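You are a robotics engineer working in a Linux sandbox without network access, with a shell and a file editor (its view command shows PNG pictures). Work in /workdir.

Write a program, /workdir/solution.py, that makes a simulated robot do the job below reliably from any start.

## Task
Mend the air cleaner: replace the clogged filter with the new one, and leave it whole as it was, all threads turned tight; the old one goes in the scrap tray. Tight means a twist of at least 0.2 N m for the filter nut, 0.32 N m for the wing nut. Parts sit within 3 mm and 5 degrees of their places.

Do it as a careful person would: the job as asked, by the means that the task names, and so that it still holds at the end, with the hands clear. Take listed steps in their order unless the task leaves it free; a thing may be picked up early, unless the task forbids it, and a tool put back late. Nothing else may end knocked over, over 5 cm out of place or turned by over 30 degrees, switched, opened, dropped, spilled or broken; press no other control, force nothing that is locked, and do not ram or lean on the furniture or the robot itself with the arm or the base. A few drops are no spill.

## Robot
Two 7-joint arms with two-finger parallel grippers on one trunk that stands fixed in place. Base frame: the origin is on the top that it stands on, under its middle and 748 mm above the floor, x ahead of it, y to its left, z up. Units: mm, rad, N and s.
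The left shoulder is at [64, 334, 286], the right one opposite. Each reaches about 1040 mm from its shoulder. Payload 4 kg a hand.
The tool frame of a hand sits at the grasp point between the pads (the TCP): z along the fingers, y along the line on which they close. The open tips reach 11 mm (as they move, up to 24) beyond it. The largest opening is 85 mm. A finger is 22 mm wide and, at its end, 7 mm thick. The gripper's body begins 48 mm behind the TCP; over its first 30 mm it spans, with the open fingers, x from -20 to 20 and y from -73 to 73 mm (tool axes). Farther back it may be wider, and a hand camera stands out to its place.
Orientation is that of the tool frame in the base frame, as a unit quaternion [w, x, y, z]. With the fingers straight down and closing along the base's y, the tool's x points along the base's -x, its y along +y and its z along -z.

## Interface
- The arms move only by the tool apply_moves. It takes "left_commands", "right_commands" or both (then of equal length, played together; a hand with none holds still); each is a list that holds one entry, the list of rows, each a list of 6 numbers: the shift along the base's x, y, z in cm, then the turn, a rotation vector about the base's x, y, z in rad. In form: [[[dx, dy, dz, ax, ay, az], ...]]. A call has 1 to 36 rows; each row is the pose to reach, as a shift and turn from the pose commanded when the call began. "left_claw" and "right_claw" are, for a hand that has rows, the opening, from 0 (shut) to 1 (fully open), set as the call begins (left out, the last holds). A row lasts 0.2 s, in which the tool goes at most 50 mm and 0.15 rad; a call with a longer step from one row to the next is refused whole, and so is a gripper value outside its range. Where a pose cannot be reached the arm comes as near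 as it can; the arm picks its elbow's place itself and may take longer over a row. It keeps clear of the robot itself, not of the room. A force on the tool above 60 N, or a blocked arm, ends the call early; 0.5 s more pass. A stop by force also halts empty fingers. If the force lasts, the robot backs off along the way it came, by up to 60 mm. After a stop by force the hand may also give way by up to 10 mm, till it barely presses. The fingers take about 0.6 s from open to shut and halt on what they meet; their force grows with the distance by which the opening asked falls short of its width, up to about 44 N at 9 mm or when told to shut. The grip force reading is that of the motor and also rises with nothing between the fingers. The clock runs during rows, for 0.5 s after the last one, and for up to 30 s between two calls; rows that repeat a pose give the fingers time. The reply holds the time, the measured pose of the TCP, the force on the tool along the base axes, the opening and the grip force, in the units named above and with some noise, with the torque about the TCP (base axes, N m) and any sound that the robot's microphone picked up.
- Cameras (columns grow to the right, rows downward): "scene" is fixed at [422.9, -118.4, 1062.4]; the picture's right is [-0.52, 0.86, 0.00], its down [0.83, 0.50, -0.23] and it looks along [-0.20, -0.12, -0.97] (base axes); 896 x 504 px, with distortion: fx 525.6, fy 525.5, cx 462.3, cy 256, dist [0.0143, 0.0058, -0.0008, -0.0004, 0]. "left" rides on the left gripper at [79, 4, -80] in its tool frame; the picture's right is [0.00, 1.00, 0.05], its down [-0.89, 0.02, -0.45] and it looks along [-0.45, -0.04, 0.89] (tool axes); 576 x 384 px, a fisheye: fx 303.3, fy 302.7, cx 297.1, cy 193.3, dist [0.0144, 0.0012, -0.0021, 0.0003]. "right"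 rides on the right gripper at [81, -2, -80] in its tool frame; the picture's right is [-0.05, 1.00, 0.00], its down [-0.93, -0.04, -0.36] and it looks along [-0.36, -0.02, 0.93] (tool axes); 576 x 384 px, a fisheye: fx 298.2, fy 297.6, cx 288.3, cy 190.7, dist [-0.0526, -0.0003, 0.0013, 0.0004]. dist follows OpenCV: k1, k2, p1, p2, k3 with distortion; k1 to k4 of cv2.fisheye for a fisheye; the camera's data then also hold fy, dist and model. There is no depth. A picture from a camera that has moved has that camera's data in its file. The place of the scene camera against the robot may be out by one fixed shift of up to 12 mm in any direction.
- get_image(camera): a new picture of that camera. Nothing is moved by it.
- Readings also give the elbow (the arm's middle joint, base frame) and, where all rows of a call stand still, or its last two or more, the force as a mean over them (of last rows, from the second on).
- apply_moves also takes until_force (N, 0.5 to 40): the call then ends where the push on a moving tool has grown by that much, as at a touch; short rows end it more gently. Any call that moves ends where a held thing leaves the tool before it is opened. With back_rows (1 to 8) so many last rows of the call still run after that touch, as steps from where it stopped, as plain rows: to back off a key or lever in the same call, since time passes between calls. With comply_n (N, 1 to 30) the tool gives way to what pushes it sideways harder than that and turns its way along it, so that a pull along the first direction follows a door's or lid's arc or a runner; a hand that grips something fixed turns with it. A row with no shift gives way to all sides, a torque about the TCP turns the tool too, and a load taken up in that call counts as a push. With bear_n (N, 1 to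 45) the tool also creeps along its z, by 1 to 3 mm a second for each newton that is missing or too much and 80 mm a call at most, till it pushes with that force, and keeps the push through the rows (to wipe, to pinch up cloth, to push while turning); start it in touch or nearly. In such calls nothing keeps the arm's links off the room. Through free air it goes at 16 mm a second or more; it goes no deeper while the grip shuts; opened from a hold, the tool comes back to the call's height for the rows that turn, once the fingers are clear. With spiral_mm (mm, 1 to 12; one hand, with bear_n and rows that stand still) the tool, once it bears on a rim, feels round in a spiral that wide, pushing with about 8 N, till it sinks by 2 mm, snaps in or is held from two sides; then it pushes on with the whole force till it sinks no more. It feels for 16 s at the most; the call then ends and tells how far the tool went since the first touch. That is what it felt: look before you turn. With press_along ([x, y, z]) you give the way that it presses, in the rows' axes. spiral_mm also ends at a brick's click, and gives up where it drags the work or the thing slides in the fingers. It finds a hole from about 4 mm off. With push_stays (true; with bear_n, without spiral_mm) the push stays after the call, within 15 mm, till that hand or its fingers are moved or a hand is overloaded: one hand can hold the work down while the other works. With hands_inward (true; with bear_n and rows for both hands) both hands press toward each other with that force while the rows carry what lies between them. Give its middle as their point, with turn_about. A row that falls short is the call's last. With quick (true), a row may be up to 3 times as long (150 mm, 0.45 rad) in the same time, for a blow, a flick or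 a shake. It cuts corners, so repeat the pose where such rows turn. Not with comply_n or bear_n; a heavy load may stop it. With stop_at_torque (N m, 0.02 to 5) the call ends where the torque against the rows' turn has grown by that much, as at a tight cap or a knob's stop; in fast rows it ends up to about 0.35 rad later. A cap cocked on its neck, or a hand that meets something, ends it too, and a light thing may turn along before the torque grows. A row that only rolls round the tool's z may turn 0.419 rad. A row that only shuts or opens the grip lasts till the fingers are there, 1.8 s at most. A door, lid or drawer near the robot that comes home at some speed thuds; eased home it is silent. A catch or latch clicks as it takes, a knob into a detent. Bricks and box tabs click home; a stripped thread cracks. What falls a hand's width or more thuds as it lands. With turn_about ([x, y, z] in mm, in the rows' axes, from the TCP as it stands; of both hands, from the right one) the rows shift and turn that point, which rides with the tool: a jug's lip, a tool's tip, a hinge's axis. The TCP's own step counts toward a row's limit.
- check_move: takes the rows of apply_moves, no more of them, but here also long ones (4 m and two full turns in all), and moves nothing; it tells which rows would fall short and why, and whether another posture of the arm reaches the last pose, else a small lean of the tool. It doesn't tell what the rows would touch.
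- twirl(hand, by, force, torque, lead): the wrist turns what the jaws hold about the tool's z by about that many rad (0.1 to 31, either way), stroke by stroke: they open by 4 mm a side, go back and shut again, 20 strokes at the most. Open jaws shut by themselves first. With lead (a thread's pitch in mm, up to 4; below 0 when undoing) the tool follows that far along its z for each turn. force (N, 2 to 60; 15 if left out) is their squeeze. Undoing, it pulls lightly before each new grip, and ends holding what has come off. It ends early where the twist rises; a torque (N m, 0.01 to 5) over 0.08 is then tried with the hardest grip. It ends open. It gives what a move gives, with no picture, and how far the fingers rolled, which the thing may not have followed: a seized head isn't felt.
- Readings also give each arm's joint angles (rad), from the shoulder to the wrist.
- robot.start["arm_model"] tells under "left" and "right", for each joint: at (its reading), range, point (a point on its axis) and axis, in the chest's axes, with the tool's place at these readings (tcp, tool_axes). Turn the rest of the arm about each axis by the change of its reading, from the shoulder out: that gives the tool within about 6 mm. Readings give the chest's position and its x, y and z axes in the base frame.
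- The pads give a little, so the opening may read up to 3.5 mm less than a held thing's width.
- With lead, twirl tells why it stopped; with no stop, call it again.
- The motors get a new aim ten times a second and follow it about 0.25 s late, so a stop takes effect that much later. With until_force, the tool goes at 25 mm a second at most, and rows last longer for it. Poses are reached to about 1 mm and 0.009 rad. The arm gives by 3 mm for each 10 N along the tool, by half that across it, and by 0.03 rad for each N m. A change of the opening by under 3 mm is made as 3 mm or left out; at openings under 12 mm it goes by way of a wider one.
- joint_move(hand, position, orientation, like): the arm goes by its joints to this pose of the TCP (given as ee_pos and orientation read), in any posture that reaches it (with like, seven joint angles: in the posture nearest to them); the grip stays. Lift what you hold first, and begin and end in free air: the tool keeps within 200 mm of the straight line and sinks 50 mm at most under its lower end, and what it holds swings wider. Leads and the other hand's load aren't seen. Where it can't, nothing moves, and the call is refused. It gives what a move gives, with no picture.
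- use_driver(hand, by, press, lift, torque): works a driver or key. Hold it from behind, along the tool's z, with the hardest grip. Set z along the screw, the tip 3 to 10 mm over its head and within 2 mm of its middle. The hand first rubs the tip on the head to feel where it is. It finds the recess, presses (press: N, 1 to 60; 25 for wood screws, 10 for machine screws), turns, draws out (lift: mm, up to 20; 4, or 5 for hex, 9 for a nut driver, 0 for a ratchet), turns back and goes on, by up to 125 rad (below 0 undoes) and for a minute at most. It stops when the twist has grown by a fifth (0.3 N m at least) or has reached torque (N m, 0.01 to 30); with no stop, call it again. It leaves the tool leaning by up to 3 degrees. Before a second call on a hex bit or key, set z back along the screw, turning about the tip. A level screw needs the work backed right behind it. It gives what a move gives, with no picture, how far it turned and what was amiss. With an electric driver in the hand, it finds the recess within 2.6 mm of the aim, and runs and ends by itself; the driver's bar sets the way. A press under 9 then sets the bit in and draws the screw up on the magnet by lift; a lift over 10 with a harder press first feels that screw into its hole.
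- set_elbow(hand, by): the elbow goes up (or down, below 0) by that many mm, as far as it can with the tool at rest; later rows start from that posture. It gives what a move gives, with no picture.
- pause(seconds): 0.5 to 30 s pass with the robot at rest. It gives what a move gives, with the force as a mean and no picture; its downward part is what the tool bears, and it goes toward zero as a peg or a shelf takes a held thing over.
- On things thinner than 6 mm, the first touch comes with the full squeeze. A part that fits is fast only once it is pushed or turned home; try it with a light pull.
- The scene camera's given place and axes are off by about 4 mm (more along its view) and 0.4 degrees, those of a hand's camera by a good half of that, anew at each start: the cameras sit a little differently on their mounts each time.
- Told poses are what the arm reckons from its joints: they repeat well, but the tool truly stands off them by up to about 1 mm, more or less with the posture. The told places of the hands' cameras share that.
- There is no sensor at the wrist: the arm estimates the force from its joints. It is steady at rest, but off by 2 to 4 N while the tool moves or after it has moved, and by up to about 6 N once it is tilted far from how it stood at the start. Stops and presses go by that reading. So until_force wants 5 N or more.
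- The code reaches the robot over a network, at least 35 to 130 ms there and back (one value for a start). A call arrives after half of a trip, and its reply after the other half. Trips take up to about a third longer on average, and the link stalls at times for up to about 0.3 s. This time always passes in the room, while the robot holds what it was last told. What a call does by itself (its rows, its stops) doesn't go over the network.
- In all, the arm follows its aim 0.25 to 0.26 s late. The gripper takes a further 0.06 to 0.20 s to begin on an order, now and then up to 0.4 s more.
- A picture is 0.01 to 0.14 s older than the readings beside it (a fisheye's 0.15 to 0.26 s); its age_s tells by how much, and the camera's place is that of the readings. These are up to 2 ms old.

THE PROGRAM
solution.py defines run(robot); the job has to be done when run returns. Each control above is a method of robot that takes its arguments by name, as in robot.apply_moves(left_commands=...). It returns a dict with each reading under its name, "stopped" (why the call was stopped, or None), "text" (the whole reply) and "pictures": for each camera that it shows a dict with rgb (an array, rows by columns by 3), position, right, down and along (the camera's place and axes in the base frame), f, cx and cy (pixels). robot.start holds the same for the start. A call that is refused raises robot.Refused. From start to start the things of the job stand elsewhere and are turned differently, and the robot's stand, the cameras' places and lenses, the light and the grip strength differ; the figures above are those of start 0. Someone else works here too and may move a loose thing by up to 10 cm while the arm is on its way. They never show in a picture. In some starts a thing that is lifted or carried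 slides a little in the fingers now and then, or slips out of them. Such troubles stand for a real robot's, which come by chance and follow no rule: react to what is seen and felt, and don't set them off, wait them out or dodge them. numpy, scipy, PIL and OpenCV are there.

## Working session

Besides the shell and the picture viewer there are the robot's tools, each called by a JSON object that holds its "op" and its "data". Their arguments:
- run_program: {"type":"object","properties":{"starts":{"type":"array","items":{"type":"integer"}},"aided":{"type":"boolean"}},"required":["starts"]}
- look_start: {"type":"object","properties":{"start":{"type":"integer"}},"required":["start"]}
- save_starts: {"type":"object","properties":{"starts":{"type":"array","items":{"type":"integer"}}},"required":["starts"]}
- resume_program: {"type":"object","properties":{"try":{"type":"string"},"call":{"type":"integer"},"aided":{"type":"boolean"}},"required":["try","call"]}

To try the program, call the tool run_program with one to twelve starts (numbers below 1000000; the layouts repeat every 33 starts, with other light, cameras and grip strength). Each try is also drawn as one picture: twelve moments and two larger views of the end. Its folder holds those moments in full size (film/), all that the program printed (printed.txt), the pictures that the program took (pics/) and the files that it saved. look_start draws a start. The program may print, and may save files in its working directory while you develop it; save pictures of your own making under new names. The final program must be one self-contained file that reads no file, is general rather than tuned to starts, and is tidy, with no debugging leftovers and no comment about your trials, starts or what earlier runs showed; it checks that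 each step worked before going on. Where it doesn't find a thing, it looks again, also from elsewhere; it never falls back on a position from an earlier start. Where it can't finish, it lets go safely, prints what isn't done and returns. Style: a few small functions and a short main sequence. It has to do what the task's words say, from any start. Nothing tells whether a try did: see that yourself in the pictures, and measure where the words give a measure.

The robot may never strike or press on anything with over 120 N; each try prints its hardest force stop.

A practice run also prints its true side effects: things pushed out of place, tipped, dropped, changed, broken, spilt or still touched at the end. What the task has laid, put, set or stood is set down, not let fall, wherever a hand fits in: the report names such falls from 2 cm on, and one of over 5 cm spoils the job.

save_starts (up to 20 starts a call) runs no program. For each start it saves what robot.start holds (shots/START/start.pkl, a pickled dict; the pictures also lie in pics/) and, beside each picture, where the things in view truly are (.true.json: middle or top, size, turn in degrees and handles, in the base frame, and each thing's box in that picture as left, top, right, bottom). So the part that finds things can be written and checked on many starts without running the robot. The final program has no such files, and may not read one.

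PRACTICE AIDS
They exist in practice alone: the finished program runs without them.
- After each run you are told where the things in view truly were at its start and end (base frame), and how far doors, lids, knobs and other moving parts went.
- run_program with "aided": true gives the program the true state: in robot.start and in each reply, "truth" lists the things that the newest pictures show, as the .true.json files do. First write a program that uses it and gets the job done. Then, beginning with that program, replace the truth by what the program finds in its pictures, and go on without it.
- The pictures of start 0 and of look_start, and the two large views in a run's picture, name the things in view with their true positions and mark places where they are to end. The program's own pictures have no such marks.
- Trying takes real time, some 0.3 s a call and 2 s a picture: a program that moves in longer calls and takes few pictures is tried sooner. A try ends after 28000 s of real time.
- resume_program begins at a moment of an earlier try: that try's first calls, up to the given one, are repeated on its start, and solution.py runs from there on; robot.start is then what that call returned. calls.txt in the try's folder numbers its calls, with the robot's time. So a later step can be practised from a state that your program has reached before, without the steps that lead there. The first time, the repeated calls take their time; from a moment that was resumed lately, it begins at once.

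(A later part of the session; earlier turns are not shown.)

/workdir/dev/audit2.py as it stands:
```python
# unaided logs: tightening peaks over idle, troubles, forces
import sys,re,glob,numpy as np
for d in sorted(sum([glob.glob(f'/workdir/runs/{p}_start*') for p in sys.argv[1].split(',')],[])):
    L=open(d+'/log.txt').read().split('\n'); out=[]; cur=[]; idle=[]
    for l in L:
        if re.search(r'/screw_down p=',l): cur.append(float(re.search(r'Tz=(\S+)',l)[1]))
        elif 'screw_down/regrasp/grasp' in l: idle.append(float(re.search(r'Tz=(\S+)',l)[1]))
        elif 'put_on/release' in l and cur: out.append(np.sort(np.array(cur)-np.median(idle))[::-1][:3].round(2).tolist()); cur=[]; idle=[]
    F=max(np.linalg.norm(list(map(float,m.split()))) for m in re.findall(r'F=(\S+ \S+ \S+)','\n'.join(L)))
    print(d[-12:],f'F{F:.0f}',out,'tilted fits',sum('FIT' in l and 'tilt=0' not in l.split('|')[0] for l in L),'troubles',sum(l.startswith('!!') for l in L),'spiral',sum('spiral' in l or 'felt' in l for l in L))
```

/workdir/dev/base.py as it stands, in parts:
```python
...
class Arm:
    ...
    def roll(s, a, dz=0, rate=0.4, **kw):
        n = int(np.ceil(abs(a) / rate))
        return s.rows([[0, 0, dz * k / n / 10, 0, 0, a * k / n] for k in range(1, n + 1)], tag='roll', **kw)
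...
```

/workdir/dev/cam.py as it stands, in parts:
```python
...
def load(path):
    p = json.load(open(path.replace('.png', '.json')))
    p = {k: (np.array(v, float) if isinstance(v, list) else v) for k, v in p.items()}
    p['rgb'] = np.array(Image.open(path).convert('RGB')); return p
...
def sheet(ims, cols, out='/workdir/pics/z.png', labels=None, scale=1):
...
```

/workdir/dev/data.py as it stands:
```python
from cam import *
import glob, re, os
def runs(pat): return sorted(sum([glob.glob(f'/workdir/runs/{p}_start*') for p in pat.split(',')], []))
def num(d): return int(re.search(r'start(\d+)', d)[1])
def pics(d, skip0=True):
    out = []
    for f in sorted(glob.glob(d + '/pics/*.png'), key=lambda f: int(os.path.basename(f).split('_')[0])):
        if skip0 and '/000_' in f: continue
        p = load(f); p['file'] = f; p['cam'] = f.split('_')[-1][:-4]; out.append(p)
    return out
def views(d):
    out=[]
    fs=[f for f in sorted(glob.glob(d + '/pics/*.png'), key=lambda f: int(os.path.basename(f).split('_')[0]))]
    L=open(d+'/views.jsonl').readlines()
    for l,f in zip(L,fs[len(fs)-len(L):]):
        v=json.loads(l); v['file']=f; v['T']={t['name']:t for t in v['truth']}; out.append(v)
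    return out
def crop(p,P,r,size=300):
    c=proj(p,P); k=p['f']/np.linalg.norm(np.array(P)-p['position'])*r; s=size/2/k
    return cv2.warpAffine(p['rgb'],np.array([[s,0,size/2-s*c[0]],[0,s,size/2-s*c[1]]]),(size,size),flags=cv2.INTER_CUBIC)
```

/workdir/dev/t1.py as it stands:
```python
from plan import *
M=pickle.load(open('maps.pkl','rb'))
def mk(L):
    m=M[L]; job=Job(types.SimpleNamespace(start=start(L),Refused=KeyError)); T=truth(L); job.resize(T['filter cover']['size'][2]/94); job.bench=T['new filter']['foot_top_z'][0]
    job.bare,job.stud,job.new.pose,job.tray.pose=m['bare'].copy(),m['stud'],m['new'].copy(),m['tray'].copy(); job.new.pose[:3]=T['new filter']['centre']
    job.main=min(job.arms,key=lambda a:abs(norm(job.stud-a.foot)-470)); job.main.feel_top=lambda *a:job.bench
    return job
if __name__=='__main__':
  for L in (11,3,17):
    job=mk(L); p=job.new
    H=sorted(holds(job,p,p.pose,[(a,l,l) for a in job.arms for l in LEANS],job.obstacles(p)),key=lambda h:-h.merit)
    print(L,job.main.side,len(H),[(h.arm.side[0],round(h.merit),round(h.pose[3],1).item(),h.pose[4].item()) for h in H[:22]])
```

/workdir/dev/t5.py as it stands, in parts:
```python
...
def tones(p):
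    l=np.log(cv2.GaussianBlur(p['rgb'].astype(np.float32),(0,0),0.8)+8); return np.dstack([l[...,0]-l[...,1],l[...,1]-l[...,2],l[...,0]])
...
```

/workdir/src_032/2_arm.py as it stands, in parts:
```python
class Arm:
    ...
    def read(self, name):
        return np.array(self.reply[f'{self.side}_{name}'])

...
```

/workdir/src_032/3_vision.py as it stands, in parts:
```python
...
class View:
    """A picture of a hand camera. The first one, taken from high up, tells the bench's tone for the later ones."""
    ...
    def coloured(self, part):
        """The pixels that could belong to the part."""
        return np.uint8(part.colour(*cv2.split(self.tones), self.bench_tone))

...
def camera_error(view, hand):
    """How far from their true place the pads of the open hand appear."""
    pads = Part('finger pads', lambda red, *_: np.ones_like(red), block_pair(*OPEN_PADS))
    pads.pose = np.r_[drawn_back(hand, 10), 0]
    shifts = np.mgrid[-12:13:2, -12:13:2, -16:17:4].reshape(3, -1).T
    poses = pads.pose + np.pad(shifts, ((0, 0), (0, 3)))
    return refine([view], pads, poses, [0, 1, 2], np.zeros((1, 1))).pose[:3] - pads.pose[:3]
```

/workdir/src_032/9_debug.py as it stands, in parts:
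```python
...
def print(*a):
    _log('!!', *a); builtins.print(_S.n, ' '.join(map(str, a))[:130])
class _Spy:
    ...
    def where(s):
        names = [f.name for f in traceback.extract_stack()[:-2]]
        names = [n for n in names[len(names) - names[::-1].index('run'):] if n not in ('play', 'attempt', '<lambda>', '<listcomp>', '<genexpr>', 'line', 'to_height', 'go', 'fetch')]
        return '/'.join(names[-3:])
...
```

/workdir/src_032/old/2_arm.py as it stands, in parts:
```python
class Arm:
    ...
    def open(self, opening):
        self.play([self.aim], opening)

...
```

```bash
cd /workdir/dev; cat t24.out; python audit2.py 033; cat cam.py; python - <<'E'
from data import *
ims=[];lab=[]
for r,sel in (('033_start303',lambda v:'survey' in v['where'] or 'look_round' in v['where'] or 'overlook' in v['where']),('033_start306',lambda v:True)):
    V=[v for v in views('/workdir/runs/'+r) if sel(v)]
    for v in V[:6]: ims.append(load(v['file'])['rgb']); print(r,v['n'],v['cam'],v['where'],v['file'])
sheet(ims,3)
E
```

```text
48 [('024_start132', True, 5, 0.97, 9, np.float64(0.0), 0), ('030_start198', True, 10, 0.97, 3, np.float64(0.0), 0), ('031_start231', True, 11, 0.97, 4, np.float64(0.0), 0)]
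033_start297 F11 [] tilted fits 16 troubles 23 spiral 0
033_start298 F14 [[0.5, 0.42, 0.38], [1.09, 0.91, 0.73]] tilted fits 0 troubles 0 spiral 0
033_start299 F15 [[0.9, 0.74, 0.68], [0.74, 0.62, 0.49]] tilted fits 0 troubles 0 spiral 0
033_start300 F13 [[0.84, 0.73, 0.61], [0.8, 0.74, 0.6]] tilted fits 0 troubles 3 spiral 0
033_start301 F10 [[0.98, 0.83, 0.56], [0.76, 0.7, 0.64]] tilted fits 0 troubles 0 spiral 0
033_start303 F15 [] tilted fits 0 troubles 17 spiral 0
033_start304 F12 [[0.97, 0.95, 0.81], [1.1, 0.74, 0.74]] tilted fits 0 troubles 0 spiral 0
033_start306 F11 [[0.85, 0.82, 0.62]] tilted fits 1081 troubles 19 spiral 1
033_start307 F14 [[0.74, 0.7, 0.44], [0.7, 0.6, 0.6]] tilted fits 0 troubles 1 spiral 0
033_start309 F13 [[0.7, 0.52, 0.51], [0.81, 0.6, 0.58]] tilted fits 0 troubles 0 spiral 0
033_start310 F12 [[0.79, 0.64, 0.59], [0.96, 0.75, 0.53]] tilted fits 0 troubles 0 spiral 0
033_start311 F12 [[0.93, 0.86, 0.69], [0.74, 0.73, 0.66]] tilted fits 0 troubles 0 spiral 0
import numpy as np, cv2, json, pickle
from PIL import Image
np.set_printoptions(precision=2, suppress=True, linewidth=200)
def load(path):
    p = json.load(open(path.replace('.png', '.json')))
    p = {k: (np.array(v, float) if isinstance(v, list) else v) for k, v in p.items()}
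    p['rgb'] = np.array(Image.open(path).convert('RGB')); return p
def axes(p): return np.array([p['right'], p['down'], p['along']])
def K(p): return np.array([[p['f'], 0, p['cx']], [0, p['fy'], p['cy']], [0, 0, 1]])
def rays(p, uv):
    uv = np.array(uv, float).reshape(-1, 1, 2)
    n = cv2.fisheye.undistortPoints(uv, K(p), p['dist']) if p['model'] == 'fisheye' else cv2.undistortPoints(uv, K(p), p['dist'])
    d = np.c_[n.reshape(-1, 2), np.ones(len(n))] @ axes(p)
    return d / np.linalg.norm(d, axis=1)[:, None]
def hit(p, uv, v, ax=2):
    d = rays(p, uv); return p['position'] + d * ((v - p['position'][ax]) / d[:, ax])[:, None]
def proj(p, P):
    c = (np.array(P, float) - p['position']) @ axes(p).T
    x, y, z = c[..., 0], c[..., 1], c[..., 2]; k = p['dist']
    if p['model'] == 'fisheye':
        r = np.hypot(x, y) + 1e-9; t = np.arctan2(r, z); t2 = t * t
        s = t * (1 + t2 * (k[0] + t2 * (k[1] + t2 * (k[2] + t2 * k[3])))) / r; u, v = x * s, y * s
    else:
        x, y = x / z, y / z; r2 = x * x + y * y; s = 1 + r2 * (k[0] + r2 * (k[1] + r2 * k[4]))
        u = x * s + 2 * k[2] * x * y + k[3] * (r2 + 2 * x * x); v = y * s + k[2] * (r2 + 2 * y * y) + 2 * k[3] * x * y
    return np.stack([p['f'] * u + p['cx'], p['fy'] * v + p['cy']], -1)
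def start(s): return pickle.load(open(f'/workdir/shots/{s}/start.pkl', 'rb'))
def truth(s):
    th = {}
    for c in ('scene', 'left', 'right'):
        for t in json.load(open(f'/workdir/shots/{s}/pics/000_{c}.true.json'))['things']: th[t['name']] = t
    return th
def sheet(ims, cols, out='/workdir/pics/z.png', labels=None, scale=1):
    ims = [np.array(Image.open(i).convert('RGB')) if isinstance(i, str) else i for i in ims]
    ims = [np.dstack([i] * 3) if i.ndim == 2 else i for i in ims]
    if scale != 1: ims = [cv2.resize(i, None, fx=scale, fy=scale, interpolation=cv2.INTER_CUBIC if scale > 1 else cv2.INTER_AREA) for i in ims]
    h = max(i.shape[0] for i in ims); w = max(i.shape[1] for i in ims)
    S = np.zeros((h * -(-len(ims) // cols), w * cols, 3), np.uint8)
    for k, i in enumerate(ims):
        y, x = k // cols * h, k % cols * w
        S[y:y + i.shape[0], x:x + i.shape[1]] = np.clip(i, 0, 255)
        if labels is not None: cv2.putText(S, str(labels[k]), (x + 3, y + 16), 0, 0.55, (0, 255, 255), 2)
    Image.fromarray(S).save(out)
033_start303 4 right survey/look /workdir/runs/033_start303/pics/005_right.png
033_start303 8 left survey/look /workdir/runs/033_start303/pics/010_left.png
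033_start303 14 left survey/look /workdir/runs/033_start303/pics/017_left.png
033_start303 22 right survey/look /workdir/runs/033_start303/pics/027_right.png
033_start303 193 right look_round/overlook/look /workdir/runs/033_start303/pics/229_right.png
033_start303 197 right look_round/overlook/look /workdir/runs/033_start303/pics/233_right.png
033_start306 4 right survey/look /workdir/runs/033_start306/pics/010_left.png
033_start306 8 left survey/look /workdir/runs/033_start306/pics/017_left.png
033_start306 14 left survey/look /workdir/runs/033_start306/pics/025_right.png
033_start306 20 right survey/look /workdir/runs/033_start306/pics/048_left.png
033_start306 38 left measure_cleaner/look_at_stud/look /workdir/runs/033_start306/pics/052_left.png
033_start306 41 left measure_cleaner/look_at_stud/look /workdir/runs/033_start306/pics/065_left.png
```

View /workdir/pics/z.png

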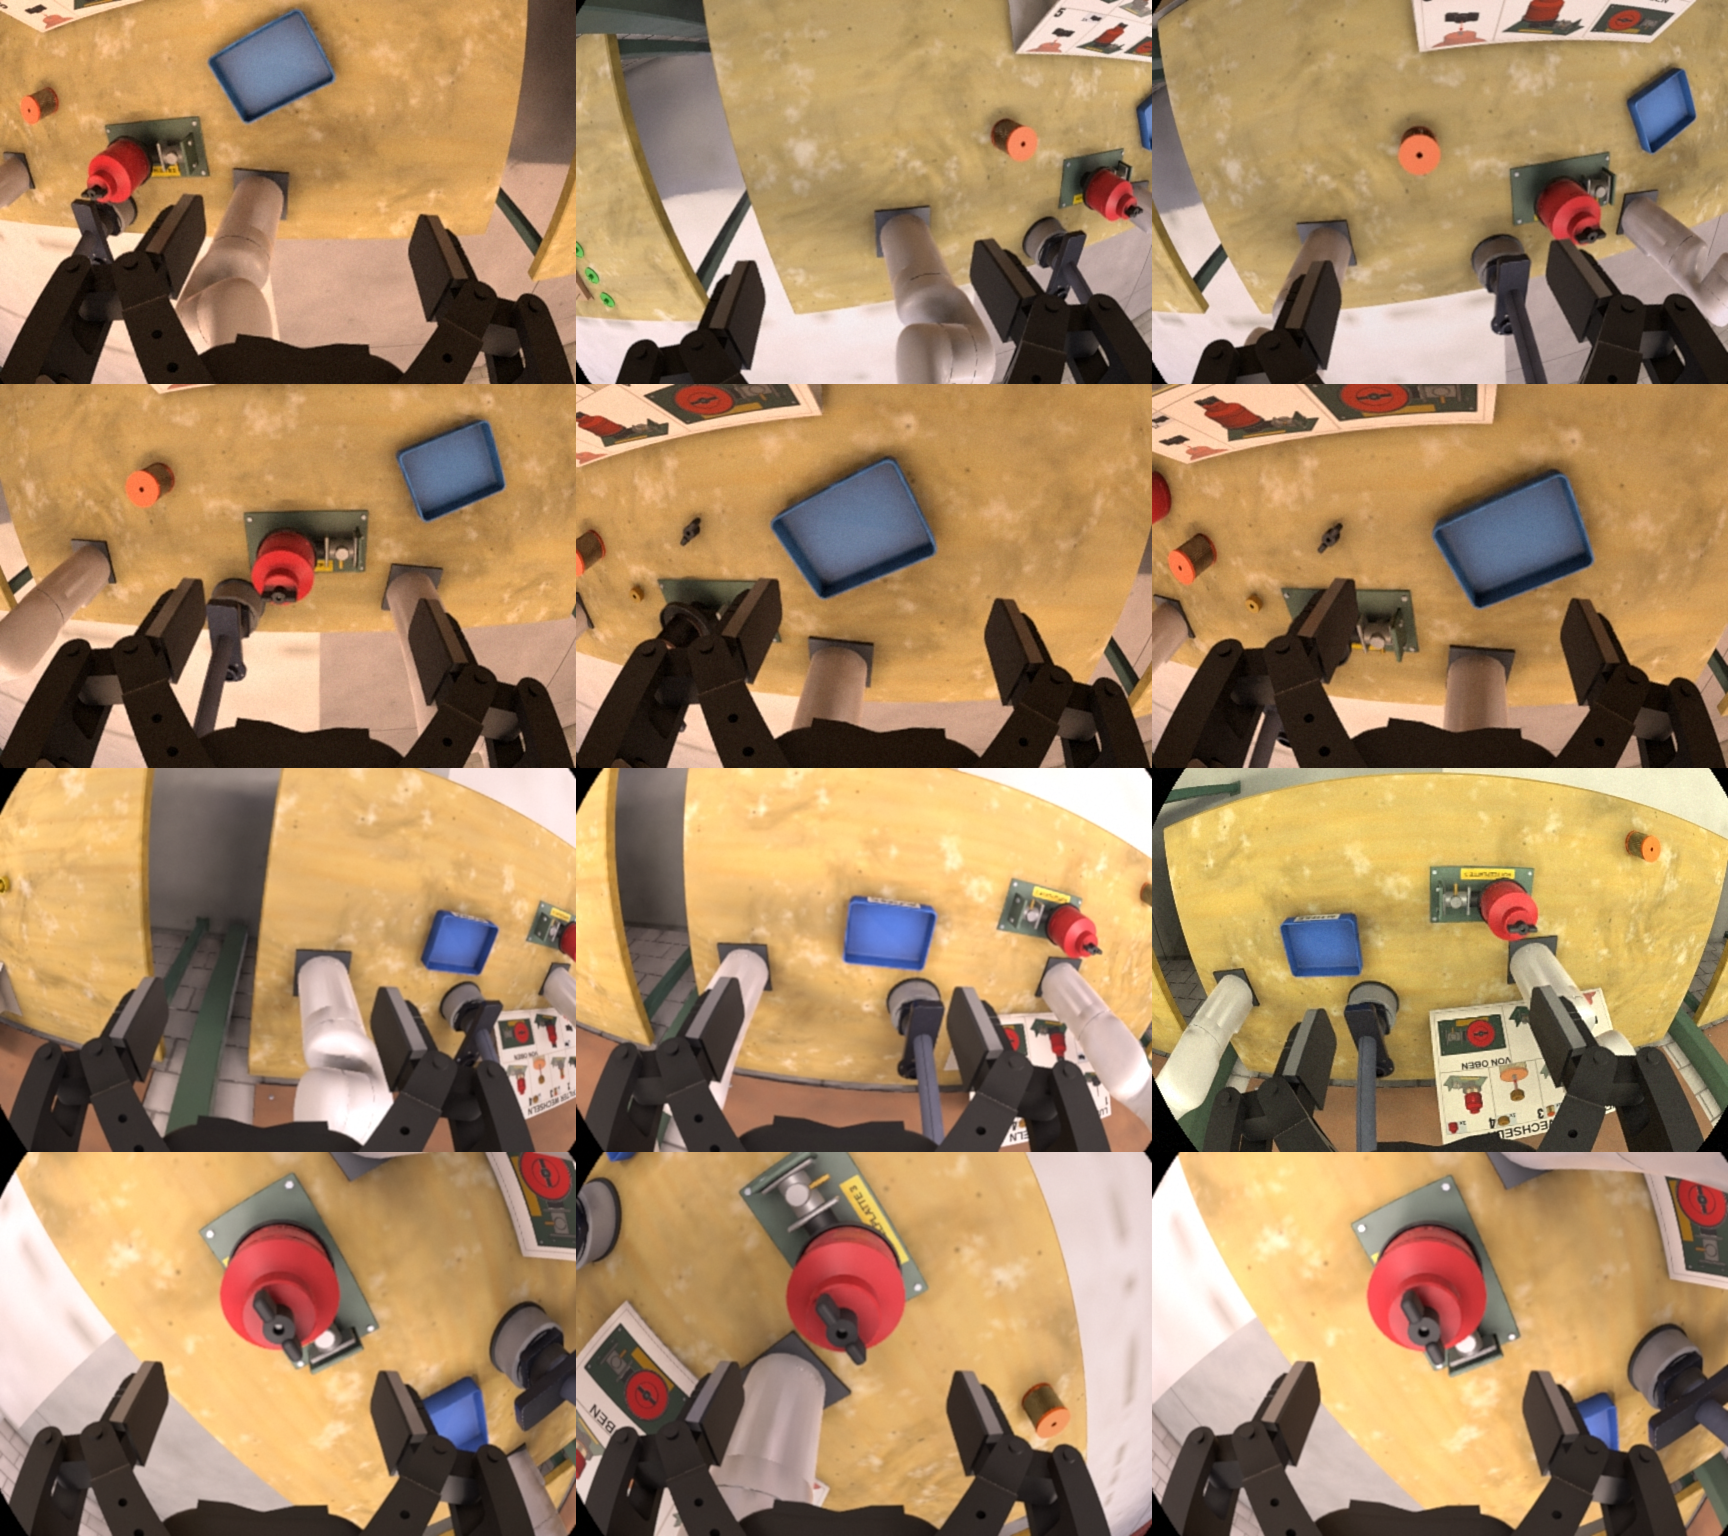

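```bash
cd /workdir; grep -E "FIT|^==|^!!" runs/033_start306/log.txt | cut -c1-130 | sed -n '1,26p'; echo ...; grep -E "FIT|^==|^!!|feel_top" runs/033_start306/log.txt | cut -c1-130 | awk '$1+0>=165 || /^==/' | sed -n '1,110p'
```

```text
== 0 survey bench=0.0 scale=1.000 stud=0.0 0.0 0.00
20 FIT filter cover x4 0.52/0.94 at 210 -257 84 yaw=0 tilt=0 0s 
20 FIT filter cover x4 0.55/0.95 at 211 -258 89 yaw=0 tilt=0 0s 
20 FIT filter cover x4 0.40/0.83 at 213 -258 95 yaw=0 tilt=0 0s 
20 FIT filter cover x4 0.25/0.63 at 216 -259 102 yaw=0 tilt=0 0s 
20 FIT new filter x4 0.67/1.02 at 310 -553 28 yaw=0 tilt=0 14s 
== 20 feel_bench bench=0.0 scale=0.940 stud=211.1 -257.6 0.00
== 27 measure_cleaner bench=-6.5 scale=0.940 stud=211.1 -257.6 0.00
41 FIT wing nut x2 0.26/0.32 at 203 -262 124 yaw=176 tilt=0 0s 
41 FIT wing nut x2 0.22/0.29 at 210 -254 127 yaw=178 tilt=0 0s 
41 FIT wing nut x2 0.31/0.35 at 210 -255 130 yaw=175 tilt=0 0s 
41 FIT wing nut x2 0.39/0.42 at 207 -257 133 yaw=175 tilt=0 0s 
41 FIT wing nut x2 0.44/0.47 at 208 -257 136 yaw=175 tilt=0 0s 
41 FIT wing nut x2 0.09/0.23 at 192 -252 139 yaw=67 tilt=0 0s 
41 FIT wing nut x2 0.10/0.25 at 194 -258 142 yaw=13 tilt=0 0s 
41 FIT wing nut x2 0.12/0.26 at 192 -243 146 yaw=0 tilt=0 0s 
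41 FIT wing nut x2 0.14/0.29 at 196 -244 149 yaw=57 tilt=0 0s 
41 FIT wing nut x2 0.10/0.29 at 202 -255 152 yaw=-1 tilt=0 0s 
41 FIT wing nut x2 0.12/0.27 at 189 -255 155 yaw=45 tilt=0 0s 
41 FIT wing nut x2 0.15/0.27 at 188 -251 158 yaw=60 tilt=0 0s 
41 FIT wing nut x2 0.14/0.25 at 193 -251 161 yaw=152 tilt=0 0s 
41 FIT wing nut x2 0.12/0.23 at 192 -251 164 yaw=40 tilt=0 0s 
41 FIT wing nut x2 0.14/0.20 at 189 -255 167 yaw=31 tilt=0 0s 
41 FIT wing nut x1 0.23/0.42 at 193 -238 136 yaw=56 tilt=0 0s 
41 FIT wing nut x1 0.53/0.60 at 208 -256 136 yaw=176 tilt=0 0s 
!! measure_cleaner: the wing nut was not seen on the stud
...
== 0 survey bench=0.0 scale=1.000 stud=0.0 0.0 0.00
== 20 feel_bench bench=0.0 scale=0.940 stud=211.1 -257.6 0.00
== 27 measure_cleaner bench=-6.5 scale=0.940 stud=211.1 -257.6 0.00
167 FIT wing nut x2 0.24/0.39 at 205 -263 124 yaw=175 tilt=0 0s 
167 FIT wing nut x2 0.20/0.34 at 205 -262 127 yaw=173 tilt=0 0s 
167 FIT wing nut x2 0.30/0.44 at 209 -255 130 yaw=174 tilt=0 0s 
167 FIT wing nut x2 0.42/0.44 at 208 -257 133 yaw=-3 tilt=0 0s 
167 FIT wing nut x2 0.49/0.52 at 208 -257 136 yaw=-4 tilt=0 0s 
167 FIT wing nut x2 0.31/0.36 at 208 -256 139 yaw=-6 tilt=0 0s 
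167 FIT wing nut x2 0.18/0.33 at 196 -244 142 yaw=59 tilt=0 0s 
167 FIT wing nut x2 0.11/0.31 at 195 -250 146 yaw=69 tilt=0 0s 
167 FIT wing nut x2 0.16/0.32 at 195 -248 149 yaw=53 tilt=0 0s 
167 FIT wing nut x2 0.15/0.34 at 195 -249 152 yaw=55 tilt=0 0s 
167 FIT wing nut x2 0.15/0.34 at 193 -251 155 yaw=46 tilt=0 0s 
167 FIT wing nut x2 0.14/0.30 at 196 -251 158 yaw=26 tilt=0 0s 
167 FIT wing nut x2 0.12/0.24 at 200 -248 161 yaw=137 tilt=0 0s 
167 FIT wing nut x2 0.14/0.28 at 183 -253 164 yaw=3 tilt=0 0s 
167 FIT wing nut x2 0.12/0.19 at 190 -259 167 yaw=162 tilt=0 0s 
167 FIT wing nut x1 0.31/0.53 at 198 -241 136 yaw=58 tilt=0 0s 
167 FIT wing nut x1 0.54/0.59 at 208 -256 136 yaw=175 tilt=0 0s 
169 268 l measure_cleaner/feel_top p=203.0 -247.4 184.8 y=-1.66 F=1 0 -0 Tz=0.09 w=27.6 q=1.2 0.8 -0.4 1.1 0.3 1.3 0.2 head pan, t
170 270 l measure_cleaner/feel_top/touch p=202.4 -247.4 164.0 y=-1.66 F=-0 2 1 Tz=-0.06 w=27.6 q=1.2 0.8 -0.3 1.1 0.3 1.2 0.2 head
171 271 l measure_cleaner/feel_top p=202.8 -247.8 193.7 y=-1.66 F=-1 -0 -1 Tz=-0.14 w=27.6 q=1.2 0.8 -0.4 1.1 0.3 1.3 0.2 head pan
185 FIT wing nut x2 0.23/0.40 at 205 -262 124 yaw=175 tilt=0 0s 
185 FIT wing nut x2 0.21/0.36 at 212 -252 127 yaw=-2 tilt=0 0s 
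185 FIT wing nut x2 0.34/0.48 at 206 -258 130 yaw=176 tilt=0 0s 
185 FIT wing nut x2 0.40/0.47 at 208 -257 133 yaw=-3 tilt=0 0s 
185 FIT wing nut x2 0.44/0.48 at 208 -257 136 yaw=-4 tilt=0 0s 
185 FIT wing nut x2 0.10/0.26 at 189 -254 139 yaw=31 tilt=0 0s 
185 FIT wing nut x2 0.10/0.25 at 192 -250 142 yaw=57 tilt=0 0s 
185 FIT wing nut x2 0.14/0.29 at 193 -248 146 yaw=51 tilt=0 0s 
185 FIT wing nut x2 0.14/0.34 at 194 -245 149 yaw=55 tilt=0 0s 
185 FIT wing nut x2 0.14/0.33 at 192 -247 152 yaw=59 tilt=0 0s 
185 FIT wing nut x2 0.15/0.33 at 191 -248 155 yaw=29 tilt=0 0s 
185 FIT wing nut x2 0.13/0.29 at 191 -251 158 yaw=60 tilt=0 0s 
185 FIT wing nut x2 0.12/0.26 at 193 -250 161 yaw=44 tilt=0 0s 
185 FIT wing nut x2 0.14/0.26 at 188 -254 164 yaw=51 tilt=0 0s 
185 FIT wing nut x2 0.10/0.22 at 196 -247 167 yaw=16 tilt=0 0s 
185 FIT wing nut x1 0.51/0.53 at 210 -255 130 yaw=-4 tilt=0 0s 
185 FIT wing nut x1 0.54/0.71 at 206 -259 130 yaw=176 tilt=0 0s 
187 298 l measure_cleaner/feel_top p=208.5 -256.7 179.2 y=-1.64 F=1 0 -1 Tz=-0.02 w=27.6 q=1.2 0.8 -0.3 1.0 0.3 1.3 0.2 head pan, 
188 301 l measure_cleaner/feel_top/touch p=208.4 -256.0 149.6 y=-1.64 F=0 1 1 Tz=-0.06 w=27.6 q=1.2 0.9 -0.3 1.1 0.3 1.2 0.2 head 
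189 302 l measure_cleaner/feel_top p=208.3 -256.0 180.3 y=-1.64 F=1 1 -2 Tz=-0.11 w=27.6 q=1.2 0.8 -0.3 1.0 0.3 1.3 0.2 head pan, 
189 FIT wing nut x1 0.52/0.54 at 209 -257 136 yaw=-5 tilt=0 0s 
189 FIT wing nut x1 0.54/0.56 at 207 -256 136 yaw=176 tilt=0 0s 
== 189 put_aside wing nut bench=-6.5 scale=0.935 stud=208.0 -256.5 -2.05 1.09
200 FIT wing nut x1 0.49/0.50 at 208 -256 136 yaw=-5 tilt=0 0s 
263 FIT wing nut x2 0.51/0.43 at 113 -403 2 yaw=302 tilt=90 8s 
273 FIT wing nut x2 0.39/0.37 at 292 -183 3 yaw=125 tilt=180 8s 
281 FIT wing nut x2 0.35/0.36 at 291 -182 3 yaw=114 tilt=0 10s 
289 FIT wing nut x2 0.41/0.33 at 199 127 2 yaw=229 tilt=90 11s 
297 FIT wing nut x2 0.39/0.34 at 302 -171 2 yaw=198 tilt=90 16s 
305 FIT wing nut x2 0.38/0.30 at 414 -248 2 yaw=176 tilt=90 3s 
313 FIT wing nut x2 0.50/0.56 at 10 -787 2 yaw=299 tilt=90 7s 
325 FIT wing nut x2 0.34/0.26 at 131 55 6 yaw=300 tilt=90 13s 
333 FIT wing nut x2 0.16/0.31 at 101 392 3 yaw=50 tilt=0 20s 
341 FIT wing nut x2 0.25/0.17 at 104 393 2 yaw=302 tilt=90 14s 
349 FIT wing nut x2 0.35/0.27 at -44 396 2 yaw=295 tilt=90 23s 
== 349 put_aside filter cover bench=-6.5 scale=0.935 stud=208.0 -256.5 -2.15 0.99
364 FIT filter cover x1 0.58/1.08 at 345 76 37 yaw=0 tilt=0 1s 
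== 364 put_aside filter nut bench=-6.5 scale=0.935 stud=208.0 -256.5 -2.15 0.99
443 FIT filter nut x1 0.70/1.22 at 330 -254 1 yaw=0 tilt=0 0s 
== 443 scrap clogged filter bench=-6.5 scale=0.935 stud=208.0 -256.5 -2.25 0.89
472 FIT clogged filter x1 0.81/0.81 at 270 -60 22 yaw=0 tilt=0 1s 
480 FIT clogged filter x1 0.81/0.81 at 270 -60 22 yaw=0 tilt=0 1s 
491 FIT clogged filter x1 0.85/1.20 at 149 69 26 yaw=0 tilt=0 1s 
== 499 put_on new filter bench=-6.5 scale=0.935 stud=208.0 -256.5 -2.25 0.89
505 FIT new filter x1 0.82/1.17 at 308 -555 22 yaw=0 tilt=0 1s 
517 FIT new filter x1 0.84/1.21 at 270 -60 22 yaw=0 tilt=0 0s 
525 FIT new filter x1 0.80/1.16 at 271 -60 22 yaw=0 tilt=0 1s 
539 1066 l put_on/feel_top p=208.0 -256.9 133.1 y=0.00 F=0 2 -1 Tz=0.10 w=14.4 q=1.1 0.9 -0.6 1.1 0.5 1.2 -1.6 head pan, tilt: [-0
540 1068 l put_on/feel_top/touch p=207.9 -256.7 118.4 y=0.00 F=0 1 -0 Tz=0.07 w=14.4 q=1.1 0.9 -0.6 1.1 0.5 1.2 -1.6 head pan, til
541 1069 l put_on/feel_top p=207.2 -256.9 148.1 y=0.00 F=1 1 -1 Tz=0.05 w=14.4 q=1.1 0.9 -0.6 1.1 0.5 1.3 -1.6 head pan, tilt: [-0
== 541 put_on filter nut bench=-6.5 scale=0.935 stud=208.0 -256.5 -2.25 0.89
546 FIT filter nut x1 0.69/1.23 at 330 -255 1 yaw=0 tilt=0 0s 
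616 1236 l put_on/feel_top p=208.0 -256.2 148.9 y=-0.60 F=-0 1 -2 Tz=0.01 w=14.0 q=1.4 0.8 0.2 1.1 -0.1 1.2 -0.6 head pan, tilt: [
617 1238 l put_on/feel_top/touch p=208.2 -256.0 133.4 y=-0.60 F=0 2 -0 Tz=0.03 w=14.0 q=1.4 0.8 0.2 1.1 -0.1 1.2 -0.6 head pan, ti
618 1239 l put_on/feel_top p=208.0 -255.8 164.3 y=-0.60 F=0 -0 -2 Tz=0.08 w=14.0 q=1.4 0.8 0.2 1.1 -0.1 1.2 -0.6 head pan, tilt: [
== 618 put_on filter cover bench=-6.5 scale=0.935 stud=208.0 -256.5 -2.25 0.89
623 FIT filter cover x1 0.60/1.10 at 345 76 37 yaw=0 tilt=0 1s 
637 1273 l put_on/feel_top p=208.2 -255.9 165.5 y=0.00 F=-1 2 -1 Tz=0.10 w=14.0 q=1.5 0.8 0.3 1.1 -0.3 1.3 -1.2 head pan, tilt: [-
638 1275 l put_on/feel_top/touch p=208.0 -256.6 150.1 y=0.00 F=0 2 -1 Tz=0.14 w=14.0 q=1.5 0.8 0.3 1.1 -0.3 1.2 -1.2 head pan, til
639 1276 l put_on/feel_top p=207.8 -255.9 180.6 y=0.00 F=-1 1 -2 Tz=0.02 w=14.0 q=1.5 0.8 0.3 1.1 -0.2 1.3 -1.2 head pan, tilt: [-
== 639 put_on wing nut bench=-6.5 scale=0.935 stud=208.0 -256.5 -2.25 0.89
646 FIT wing nut x1 0.00/0.00 at 10 -787 2 yaw=299 tilt=90 0s 
654 FIT wing nut x2 0.41/0.33 at -77 -570 2 yaw=232 tilt=90 2s 
662 FIT wing nut x2 0.51/0.56 at 11 -783 2 yaw=298 tilt=90 7s 
670 FIT wing nut x2 0.38/0.30 at 414 -248 2 yaw=178 tilt=90 3s 
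678 FIT wing nut x2 0.35/0.36 at 290 -182 3 yaw=116 tilt=0 10s 
686 FIT wing nut x2 0.39/0.37 at 292 -183 3 yaw=103 tilt=180 7s 
694 FIT wing nut x2 0.41/0.35 at 304 -171 2 yaw=14 tilt=90 17s 
702 FIT wing nut x2 0.27/0.36 at 87 137 2 yaw=69 tilt=90 12s 
710 FIT wing nut x2 0.31/0.43 at 95 -8 2 yaw=315 tilt=90 20s 
722 FIT wing nut x2 0.41/0.33 at 117 90 6 yaw=126 tilt=90 13s 
730 FIT wing nut x2 0.34/0.26 at -43 397 2 yaw=295 tilt=90 24s 
738 FIT wing nut x2 0.27/0.19 at 104 393 2 yaw=302 tilt=90 13s 
745 FIT wing nut x1 0.00/0.00 at 11 -783 2 yaw=298 tilt=90 0s 
753 FIT wing nut x2 0.42/0.34 at -85 -564 2 yaw=232 tilt=90 2s 
761 FIT wing nut x2 0.49/0.55 at 12 -785 2 yaw=298 tilt=90 7s 
769 FIT wing nut x2 0.38/0.30 at 413 -249 2 yaw=176 tilt=90 3s 
777 FIT wing nut x2 0.37/0.37 at 291 -182 3 yaw=116 tilt=0 9s 
785 FIT wing nut x2 0.39/0.37 at 292 -183 3 yaw=124 tilt=180 7s 
793 FIT wing nut x2 0.42/0.37 at 304 -170 2 yaw=14 tilt=90 16s 
801 FIT wing nut x2 0.28/0.38 at 87 136 2 yaw=69 tilt=90 11s 
809 FIT wing nut x2 0.28/0.45 at 93 -6 2 yaw=140 tilt=90 19s 
819 FIT wing nut x2 0.40/0.32 at 102 85 6 yaw=113 tilt=90 12s 
827 FIT wing nut x2 0.35/0.27 at -43 397 2 yaw=295 tilt=90 24s 
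835 FIT wing nut x2 0.26/0.18 at 119 401 2 yaw=302 tilt=90 14s 
842 FIT wing nut x1 0.00/0.00 at 12 -785 2 yaw=298 tilt=90 0s 
850 FIT wing nut x2 0.42/0.34 at -90 -563 2 yaw=232 tilt=90 2s 
```

```bash
cd /workdir; grep -E "FIT|^==|^!!|feel_top|set_down" runs/033_start297/log.txt | cut -c1-150 | sed -n '20,75p'; ls runs/033_start297; grep -B12 -A8 '^!!' runs/033_start307/log.txt | cut -c1-150
```

```text
41 FIT wing nut x2 0.35/0.41 at 81 -186 148 yaw=-23 tilt=0 0s 
41 FIT wing nut x2 0.56/0.60 at 82 -188 151 yaw=-23 tilt=0 0s 
41 FIT wing nut x2 0.34/0.43 at 83 -188 154 yaw=159 tilt=0 0s 
41 FIT wing nut x2 0.25/0.32 at 81 -185 157 yaw=157 tilt=0 0s 
41 FIT wing nut x2 0.13/0.24 at 89 -191 160 yaw=165 tilt=0 0s 
41 FIT wing nut x2 0.14/0.21 at 89 -194 163 yaw=156 tilt=0 0s 
41 FIT wing nut x2 0.13/0.18 at 90 -195 166 yaw=160 tilt=0 0s 
41 FIT wing nut x1 0.59/0.63 at 82 -187 151 yaw=157 tilt=0 0s 
41 FIT wing nut x1 0.58/0.69 at 82 -189 151 yaw=157 tilt=0 0s 
43 84 l measure_cleaner/feel_top p=82.7 -187.9 198.3 y=1.16 F=0 0 1 Tz=-0.07 w=28.1
44 87 l measure_cleaner/feel_top/touch p=81.8 -188.3 162.6 y=1.16 F=-2 1 2 Tz=0.00 w=28.1 TOUCH
45 88 l measure_cleaner/feel_top p=82.7 -187.7 193.1 y=1.16 F=-2 1 0 Tz=-0.12 w=28.1
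45 FIT wing nut x1 0.61/0.66 at 82 -187 150 yaw=-23 tilt=0 0s 
45 FIT wing nut x1 0.62/0.71 at 83 -189 150 yaw=-23 tilt=0 0s 
== 45 put_aside wing nut bench=-7.4 scale=1.033 stud=82.2 -188.3 -0.85 1.85
56 FIT wing nut x1 0.61/0.74 at 81 -188 150 yaw=154 tilt=0 0s 
98 184 l stow/set_down/travel p=209.0 -225.5 146.0 y=-0.63 F=-2 1 -2 Tz=-0.06 w=17.3 q=1.4 0.8 0.2 1.2 -0.2 1.1 -0.6
99 187 l stow/set_down/travel p=208.9 -225.9 146.0 y=-2.30 F=-0 -0 -1 Tz=-0.04 w=17.3 q=1.2 0.8 -0.2 1.2 0.2 1.1 0.9
100 194 l stow/set_down/touch p=209.0 -225.6 16.6 y=-2.30 F=-1 1 -0 Tz=0.03 w=17.3 TOUCH
101 195 l stow/set_down/release p=209.0 -225.6 16.5 y=-2.30 F=-1 0 -1 Tz=0.03 w=55.9
102 196 l stow/set_down/release p=209.2 -225.8 62.0 y=-2.30 F=-1 0 -0 Tz=-0.05 w=55.9
103 198 l set_down/look_closely/look p=208.5 -225.1 62.0 y=-2.30 F=-0 0 1 Tz=-0.02 w=84.8
104 FIT wing nut x1 0.58/0.81 at 209 -226 3 yaw=118 tilt=0 1s 
== 104 put_aside filter cover bench=-7.4 scale=1.033 stud=82.2 -188.3 -0.85 1.95
114 218 l stow/set_down/travel p=209.8 -134.4 146.8 y=-1.26 F=0 1 -2 Tz=-0.12 w=47.2 q=1.3 0.6 0.0 1.6 -0.0 1.0 0.0
115 222 l stow/set_down/touch p=209.9 -134.3 94.2 y=-1.25 F=-1 1 1 Tz=-0.07 w=47.2 TOUCH
116 223 l stow/set_down/release p=209.9 -134.3 94.1 y=-1.25 F=-0 0 0 Tz=-0.07 w=73.2
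117 224 l stow/set_down/release p=209.9 -134.1 139.4 y=-1.25 F=-1 1 -1 Tz=-0.03 w=73.2
118 225 l set_down/look_closely/look p=209.9 -134.1 139.3 y=-1.25 F=-1 1 -2 Tz=-0.04 w=85.3
119 FIT filter cover x1 0.55/1.04 at 210 -134 41 yaw=0 tilt=0 1s 
== 119 put_aside filter nut bench=-7.4 scale=1.033 stud=82.2 -188.3 -0.85 1.95
192 check set_down/travel/count_reachable left hand would fall short: row 13.. (row 13: the arm would meet the other arm; short by 9.0 mm and 0.0 rad;
193 check set_down/travel/count_reachable left hand would fall short: row 15.. (row 15: the arm would meet the other arm; short by 8.0 mm and 0.122 ra
195 374 l stow/set_down/travel p=226.3 -313.3 81.8 y=-0.92 F=-1 3 -1 Tz=-0.02 w=26.7 q=1.4 1.1 0.1 0.8 -0.1 1.2 -0.3
196 375 l stow/set_down/travel p=225.2 -315.0 65.2 y=-0.92 F=0 4 -2 Tz=-0.06 w=26.7 q=1.4 1.1 0.1 0.8 -0.1 1.2 -0.3
197 379 l stow/set_down/touch p=225.0 -316.1 16.8 y=-0.92 F=0 1 -0 Tz=-0.06 w=26.7 TOUCH
198 380 l stow/set_down/release p=224.2 -315.2 16.6 y=-0.92 F=-0 2 -1 Tz=-0.04 w=56.7
199 381 l stow/set_down/release p=225.0 -315.0 61.8 y=-0.92 F=-2 1 0 Tz=-0.02 w=56.7
200 382 l set_down/look_closely/look p=225.0 -315.0 61.6 y=-0.92 F=-2 1 1 Tz=-0.02 w=85.3
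201 FIT filter nut x1 0.76/1.23 at 225 -316 1 yaw=0 tilt=0 0s 
== 201 scrap clogged filter bench=-7.4 scale=1.033 stud=82.2 -188.3 -0.85 1.95
!! scrap: there is no free place for the clogged filter
!! scrap: there is no free place for the clogged filter
!! scrap: there is no free place for the clogged filter
!! scrap: there is no free place for the clogged filter
!! scrap: there is no free place for the clogged filter
!! scrap: there is no free place for the clogged filter
246 FIT clogged filter x2 0.47/0.47 at 82 -188 73 yaw=0 tilt=0 16s 
254 FIT clogged filter x2 0.53/0.53 at 81 -188 73 yaw=0 tilt=0 13s 
262 FIT clogged filter x2 0.51/0.43 at -42 212 22 yaw=58 tilt=90 12s 
272 FIT clogged filter x2 0.46/0.46 at 78 -188 73 yaw=0 tilt=0 8s 
280 FIT clogged filter x2 0.46/0.38 at 120 216 22 yaw=234 tilt=90 9s 
288 FIT clogged filter x2 0.50/0.42 at -13 -788 22 yaw=125 tilt=90 11s 
296 FIT clogged filter x2 0.40/0.32 at 132 -574 22 yaw=270 tilt=90 7s 
304 FIT clogged filter x2 0.49/0.43 at 284 73 22 yaw=339 tilt=90 14s 
314 FIT clogged filter x2 0.41/0.33 at 200 22 26 yaw=148 tilt=90 9s 
calls.txt
film
film.png
log.txt
pics
printed.txt
solution.py
state_0.pkl
state_104.pkl
state_119.pkl
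state_20.pkl
state_201.pkl
state_27.pkl
state_45.pkl
state_453.pkl
views.jsonl
352 682 r put_on/feel_top p=149.4 67.1 185.2 y=0.00 F=-2 -2 0 Tz=-0.27 w=14.4
== 352 put_on wing nut bench=-4.4 scale=0.950 stud=149.2 67.3 -0.22 2.92
354 687 r pick/approach/travel p=164.4 195.1 66.8 y=1.43 F=-0 -2 2 Tz=-0.02 w=84.8 q=0.9 1.0 -1.0 1.5 0.9 1.1 -0.6
355 688 r pick/approach/touch p=164.6 195.1 66.4 y=1.43 F=-0 -2 2 Tz=-0.03 w=84.8
356 688 r approach/look_closely/look p=164.7 195.2 66.6 y=1.43 F=-0 -2 2 Tz=-0.02 w=84.8
357 FIT wing nut x1 0.62/0.83 at 165 194 5 yaw=-8 tilt=0 1s 
358 691 r put_on/pick/align p=164.7 195.2 66.5 y=1.43 F=-0 -2 2 Tz=-0.02 w=56.0
359 692 r put_on/pick/align p=165.3 194.2 66.5 y=1.43 F=0 -1 1 Tz=0.04 w=56.0
360 695 r put_on/pick/touch p=164.6 193.6 21.0 y=1.43 F=0 -2 3 Tz=0.17 w=56.0
361 696 r put_on/pick/grasp p=164.8 193.6 21.3 y=1.43 F=0 -2 3 Tz=0.17 w=0.0
362 697 r pick/grasp/release p=164.7 193.6 21.2 y=1.43 F=0 -2 3 Tz=0.17 w=56.0
363 698 r pick/grasp/release p=165.1 194.7 67.2 y=1.43 F=-2 -2 -1 Tz=-0.23 w=56.0
!! put_on: the fingers did not get the wing nut
365 702 r pick/approach/travel p=164.9 194.3 66.5 y=1.43 F=-1 -2 3 Tz=0.06 w=84.8 q=0.9 1.0 -1.0 1.5 0.9 1.1 -0.6
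366 703 r pick/approach/touch p=165.1 194.1 67.1 y=1.43 F=-0 -2 2 Tz=0.06 w=84.8
367 704 r approach/look_closely/look p=165.1 194.1 67.0 y=1.43 F=-1 -2 3 Tz=0.07 w=84.8
368 FIT wing nut x1 0.12/0.12 at 166 153 5 yaw=104 tilt=0 0s 
370 708 r look_round/overlook/travel p=205.1 149.3 240.0 y=-0.00 F=-1 -2 0 Tz=-0.05 w=84.8 q=0.8 0.6 -0.8 1.4 0.5 1.3 -1.7
371 709 r look_round/overlook/look p=204.8 149.5 239.8 y=0.00 F=-0 -2 0 Tz=-0.08 w=84.8
374 711 r look_round/overlook/travel p=204.7 238.4 239.2 y=0.00 F=-1 -3 1 Tz=-0.01 w=84.8 q=1.0 0.8 -0.8 1.0 0.5 1.5 -1.6
375 712 r look_round/overlook/look p=204.8 238.2 239.4 y=0.00 F=-1 -3 2 Tz=0.01 w=84.8
```

```bash
cd /workdir/dev; python - <<'E'
import re
s=open('data.py').read()
s=s.replace("for l,f in zip(L,fs[len(fs)-len(L):]):","for l,f in zip(L,[f for f in fs if '/000_' not in f] if d.endswith('033_start306') else fs[len(fs)-len(L):]):")
open('data.py','w').write(s)
E
cat > t25.py <<'E'
from t3 import *
def gv(r,ns):
    V=views('/workdir/runs/'+r); out=[]; tones={}
    for v in V[:4]: tones.setdefault(v['cam'],None); tones[v['cam']]=tones[v['cam']] if tones[v['cam']] is not None else View(load(v['file'])).bench_tone
    for v in V:
        if v['n'] in ns:
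            w=View(load(v['file']),tones[v['cam']]); e=Rotation.from_quat(np.roll(v['orientation'],-1)).as_euler('ZYX')
            w.eye-=camera_error(w,np.r_[v['ee_pos'],e[0],e[1]]); w.T=v['T']; w.v=v; out.append(w)
    return out
if __name__=='__main__':
    job=mk(9); ims=[]
    print([(v['n'],v['cam']) for v in views('/workdir/runs/033_start306') if 250<v['n']<320])
    for w in gv('033_start306',(38,259,263,269,273,313)):
        m=w.coloured(job.wing_nut); im=w.picture['rgb'].copy(); print(w.v['n'],w.bench_tone)
        ims+=[im,np.where(m[...,None]>0,[0,255,0],im//2)]
    sheet(ims,4)
E
python t25.py
```

```text
[(259, 'left'), (263, 'left'), (269, 'right'), (273, 'right'), (277, 'right'), (281, 'right'), (285, 'right'), (289, 'right'), (293, 'right'), (297, 'right'), (301, 'right'), (305, 'right'), (309, 'right'), (313, 'right'), (317, 'right')]
38 [0.23 0.44 5.46]
259 [0.23 0.43 5.49]
263 [0.23 0.43 5.49]
269 [0.16 0.6  5.41]
273 [0.16 0.6  5.36]
313 [0.16 0.6  5.32]
```

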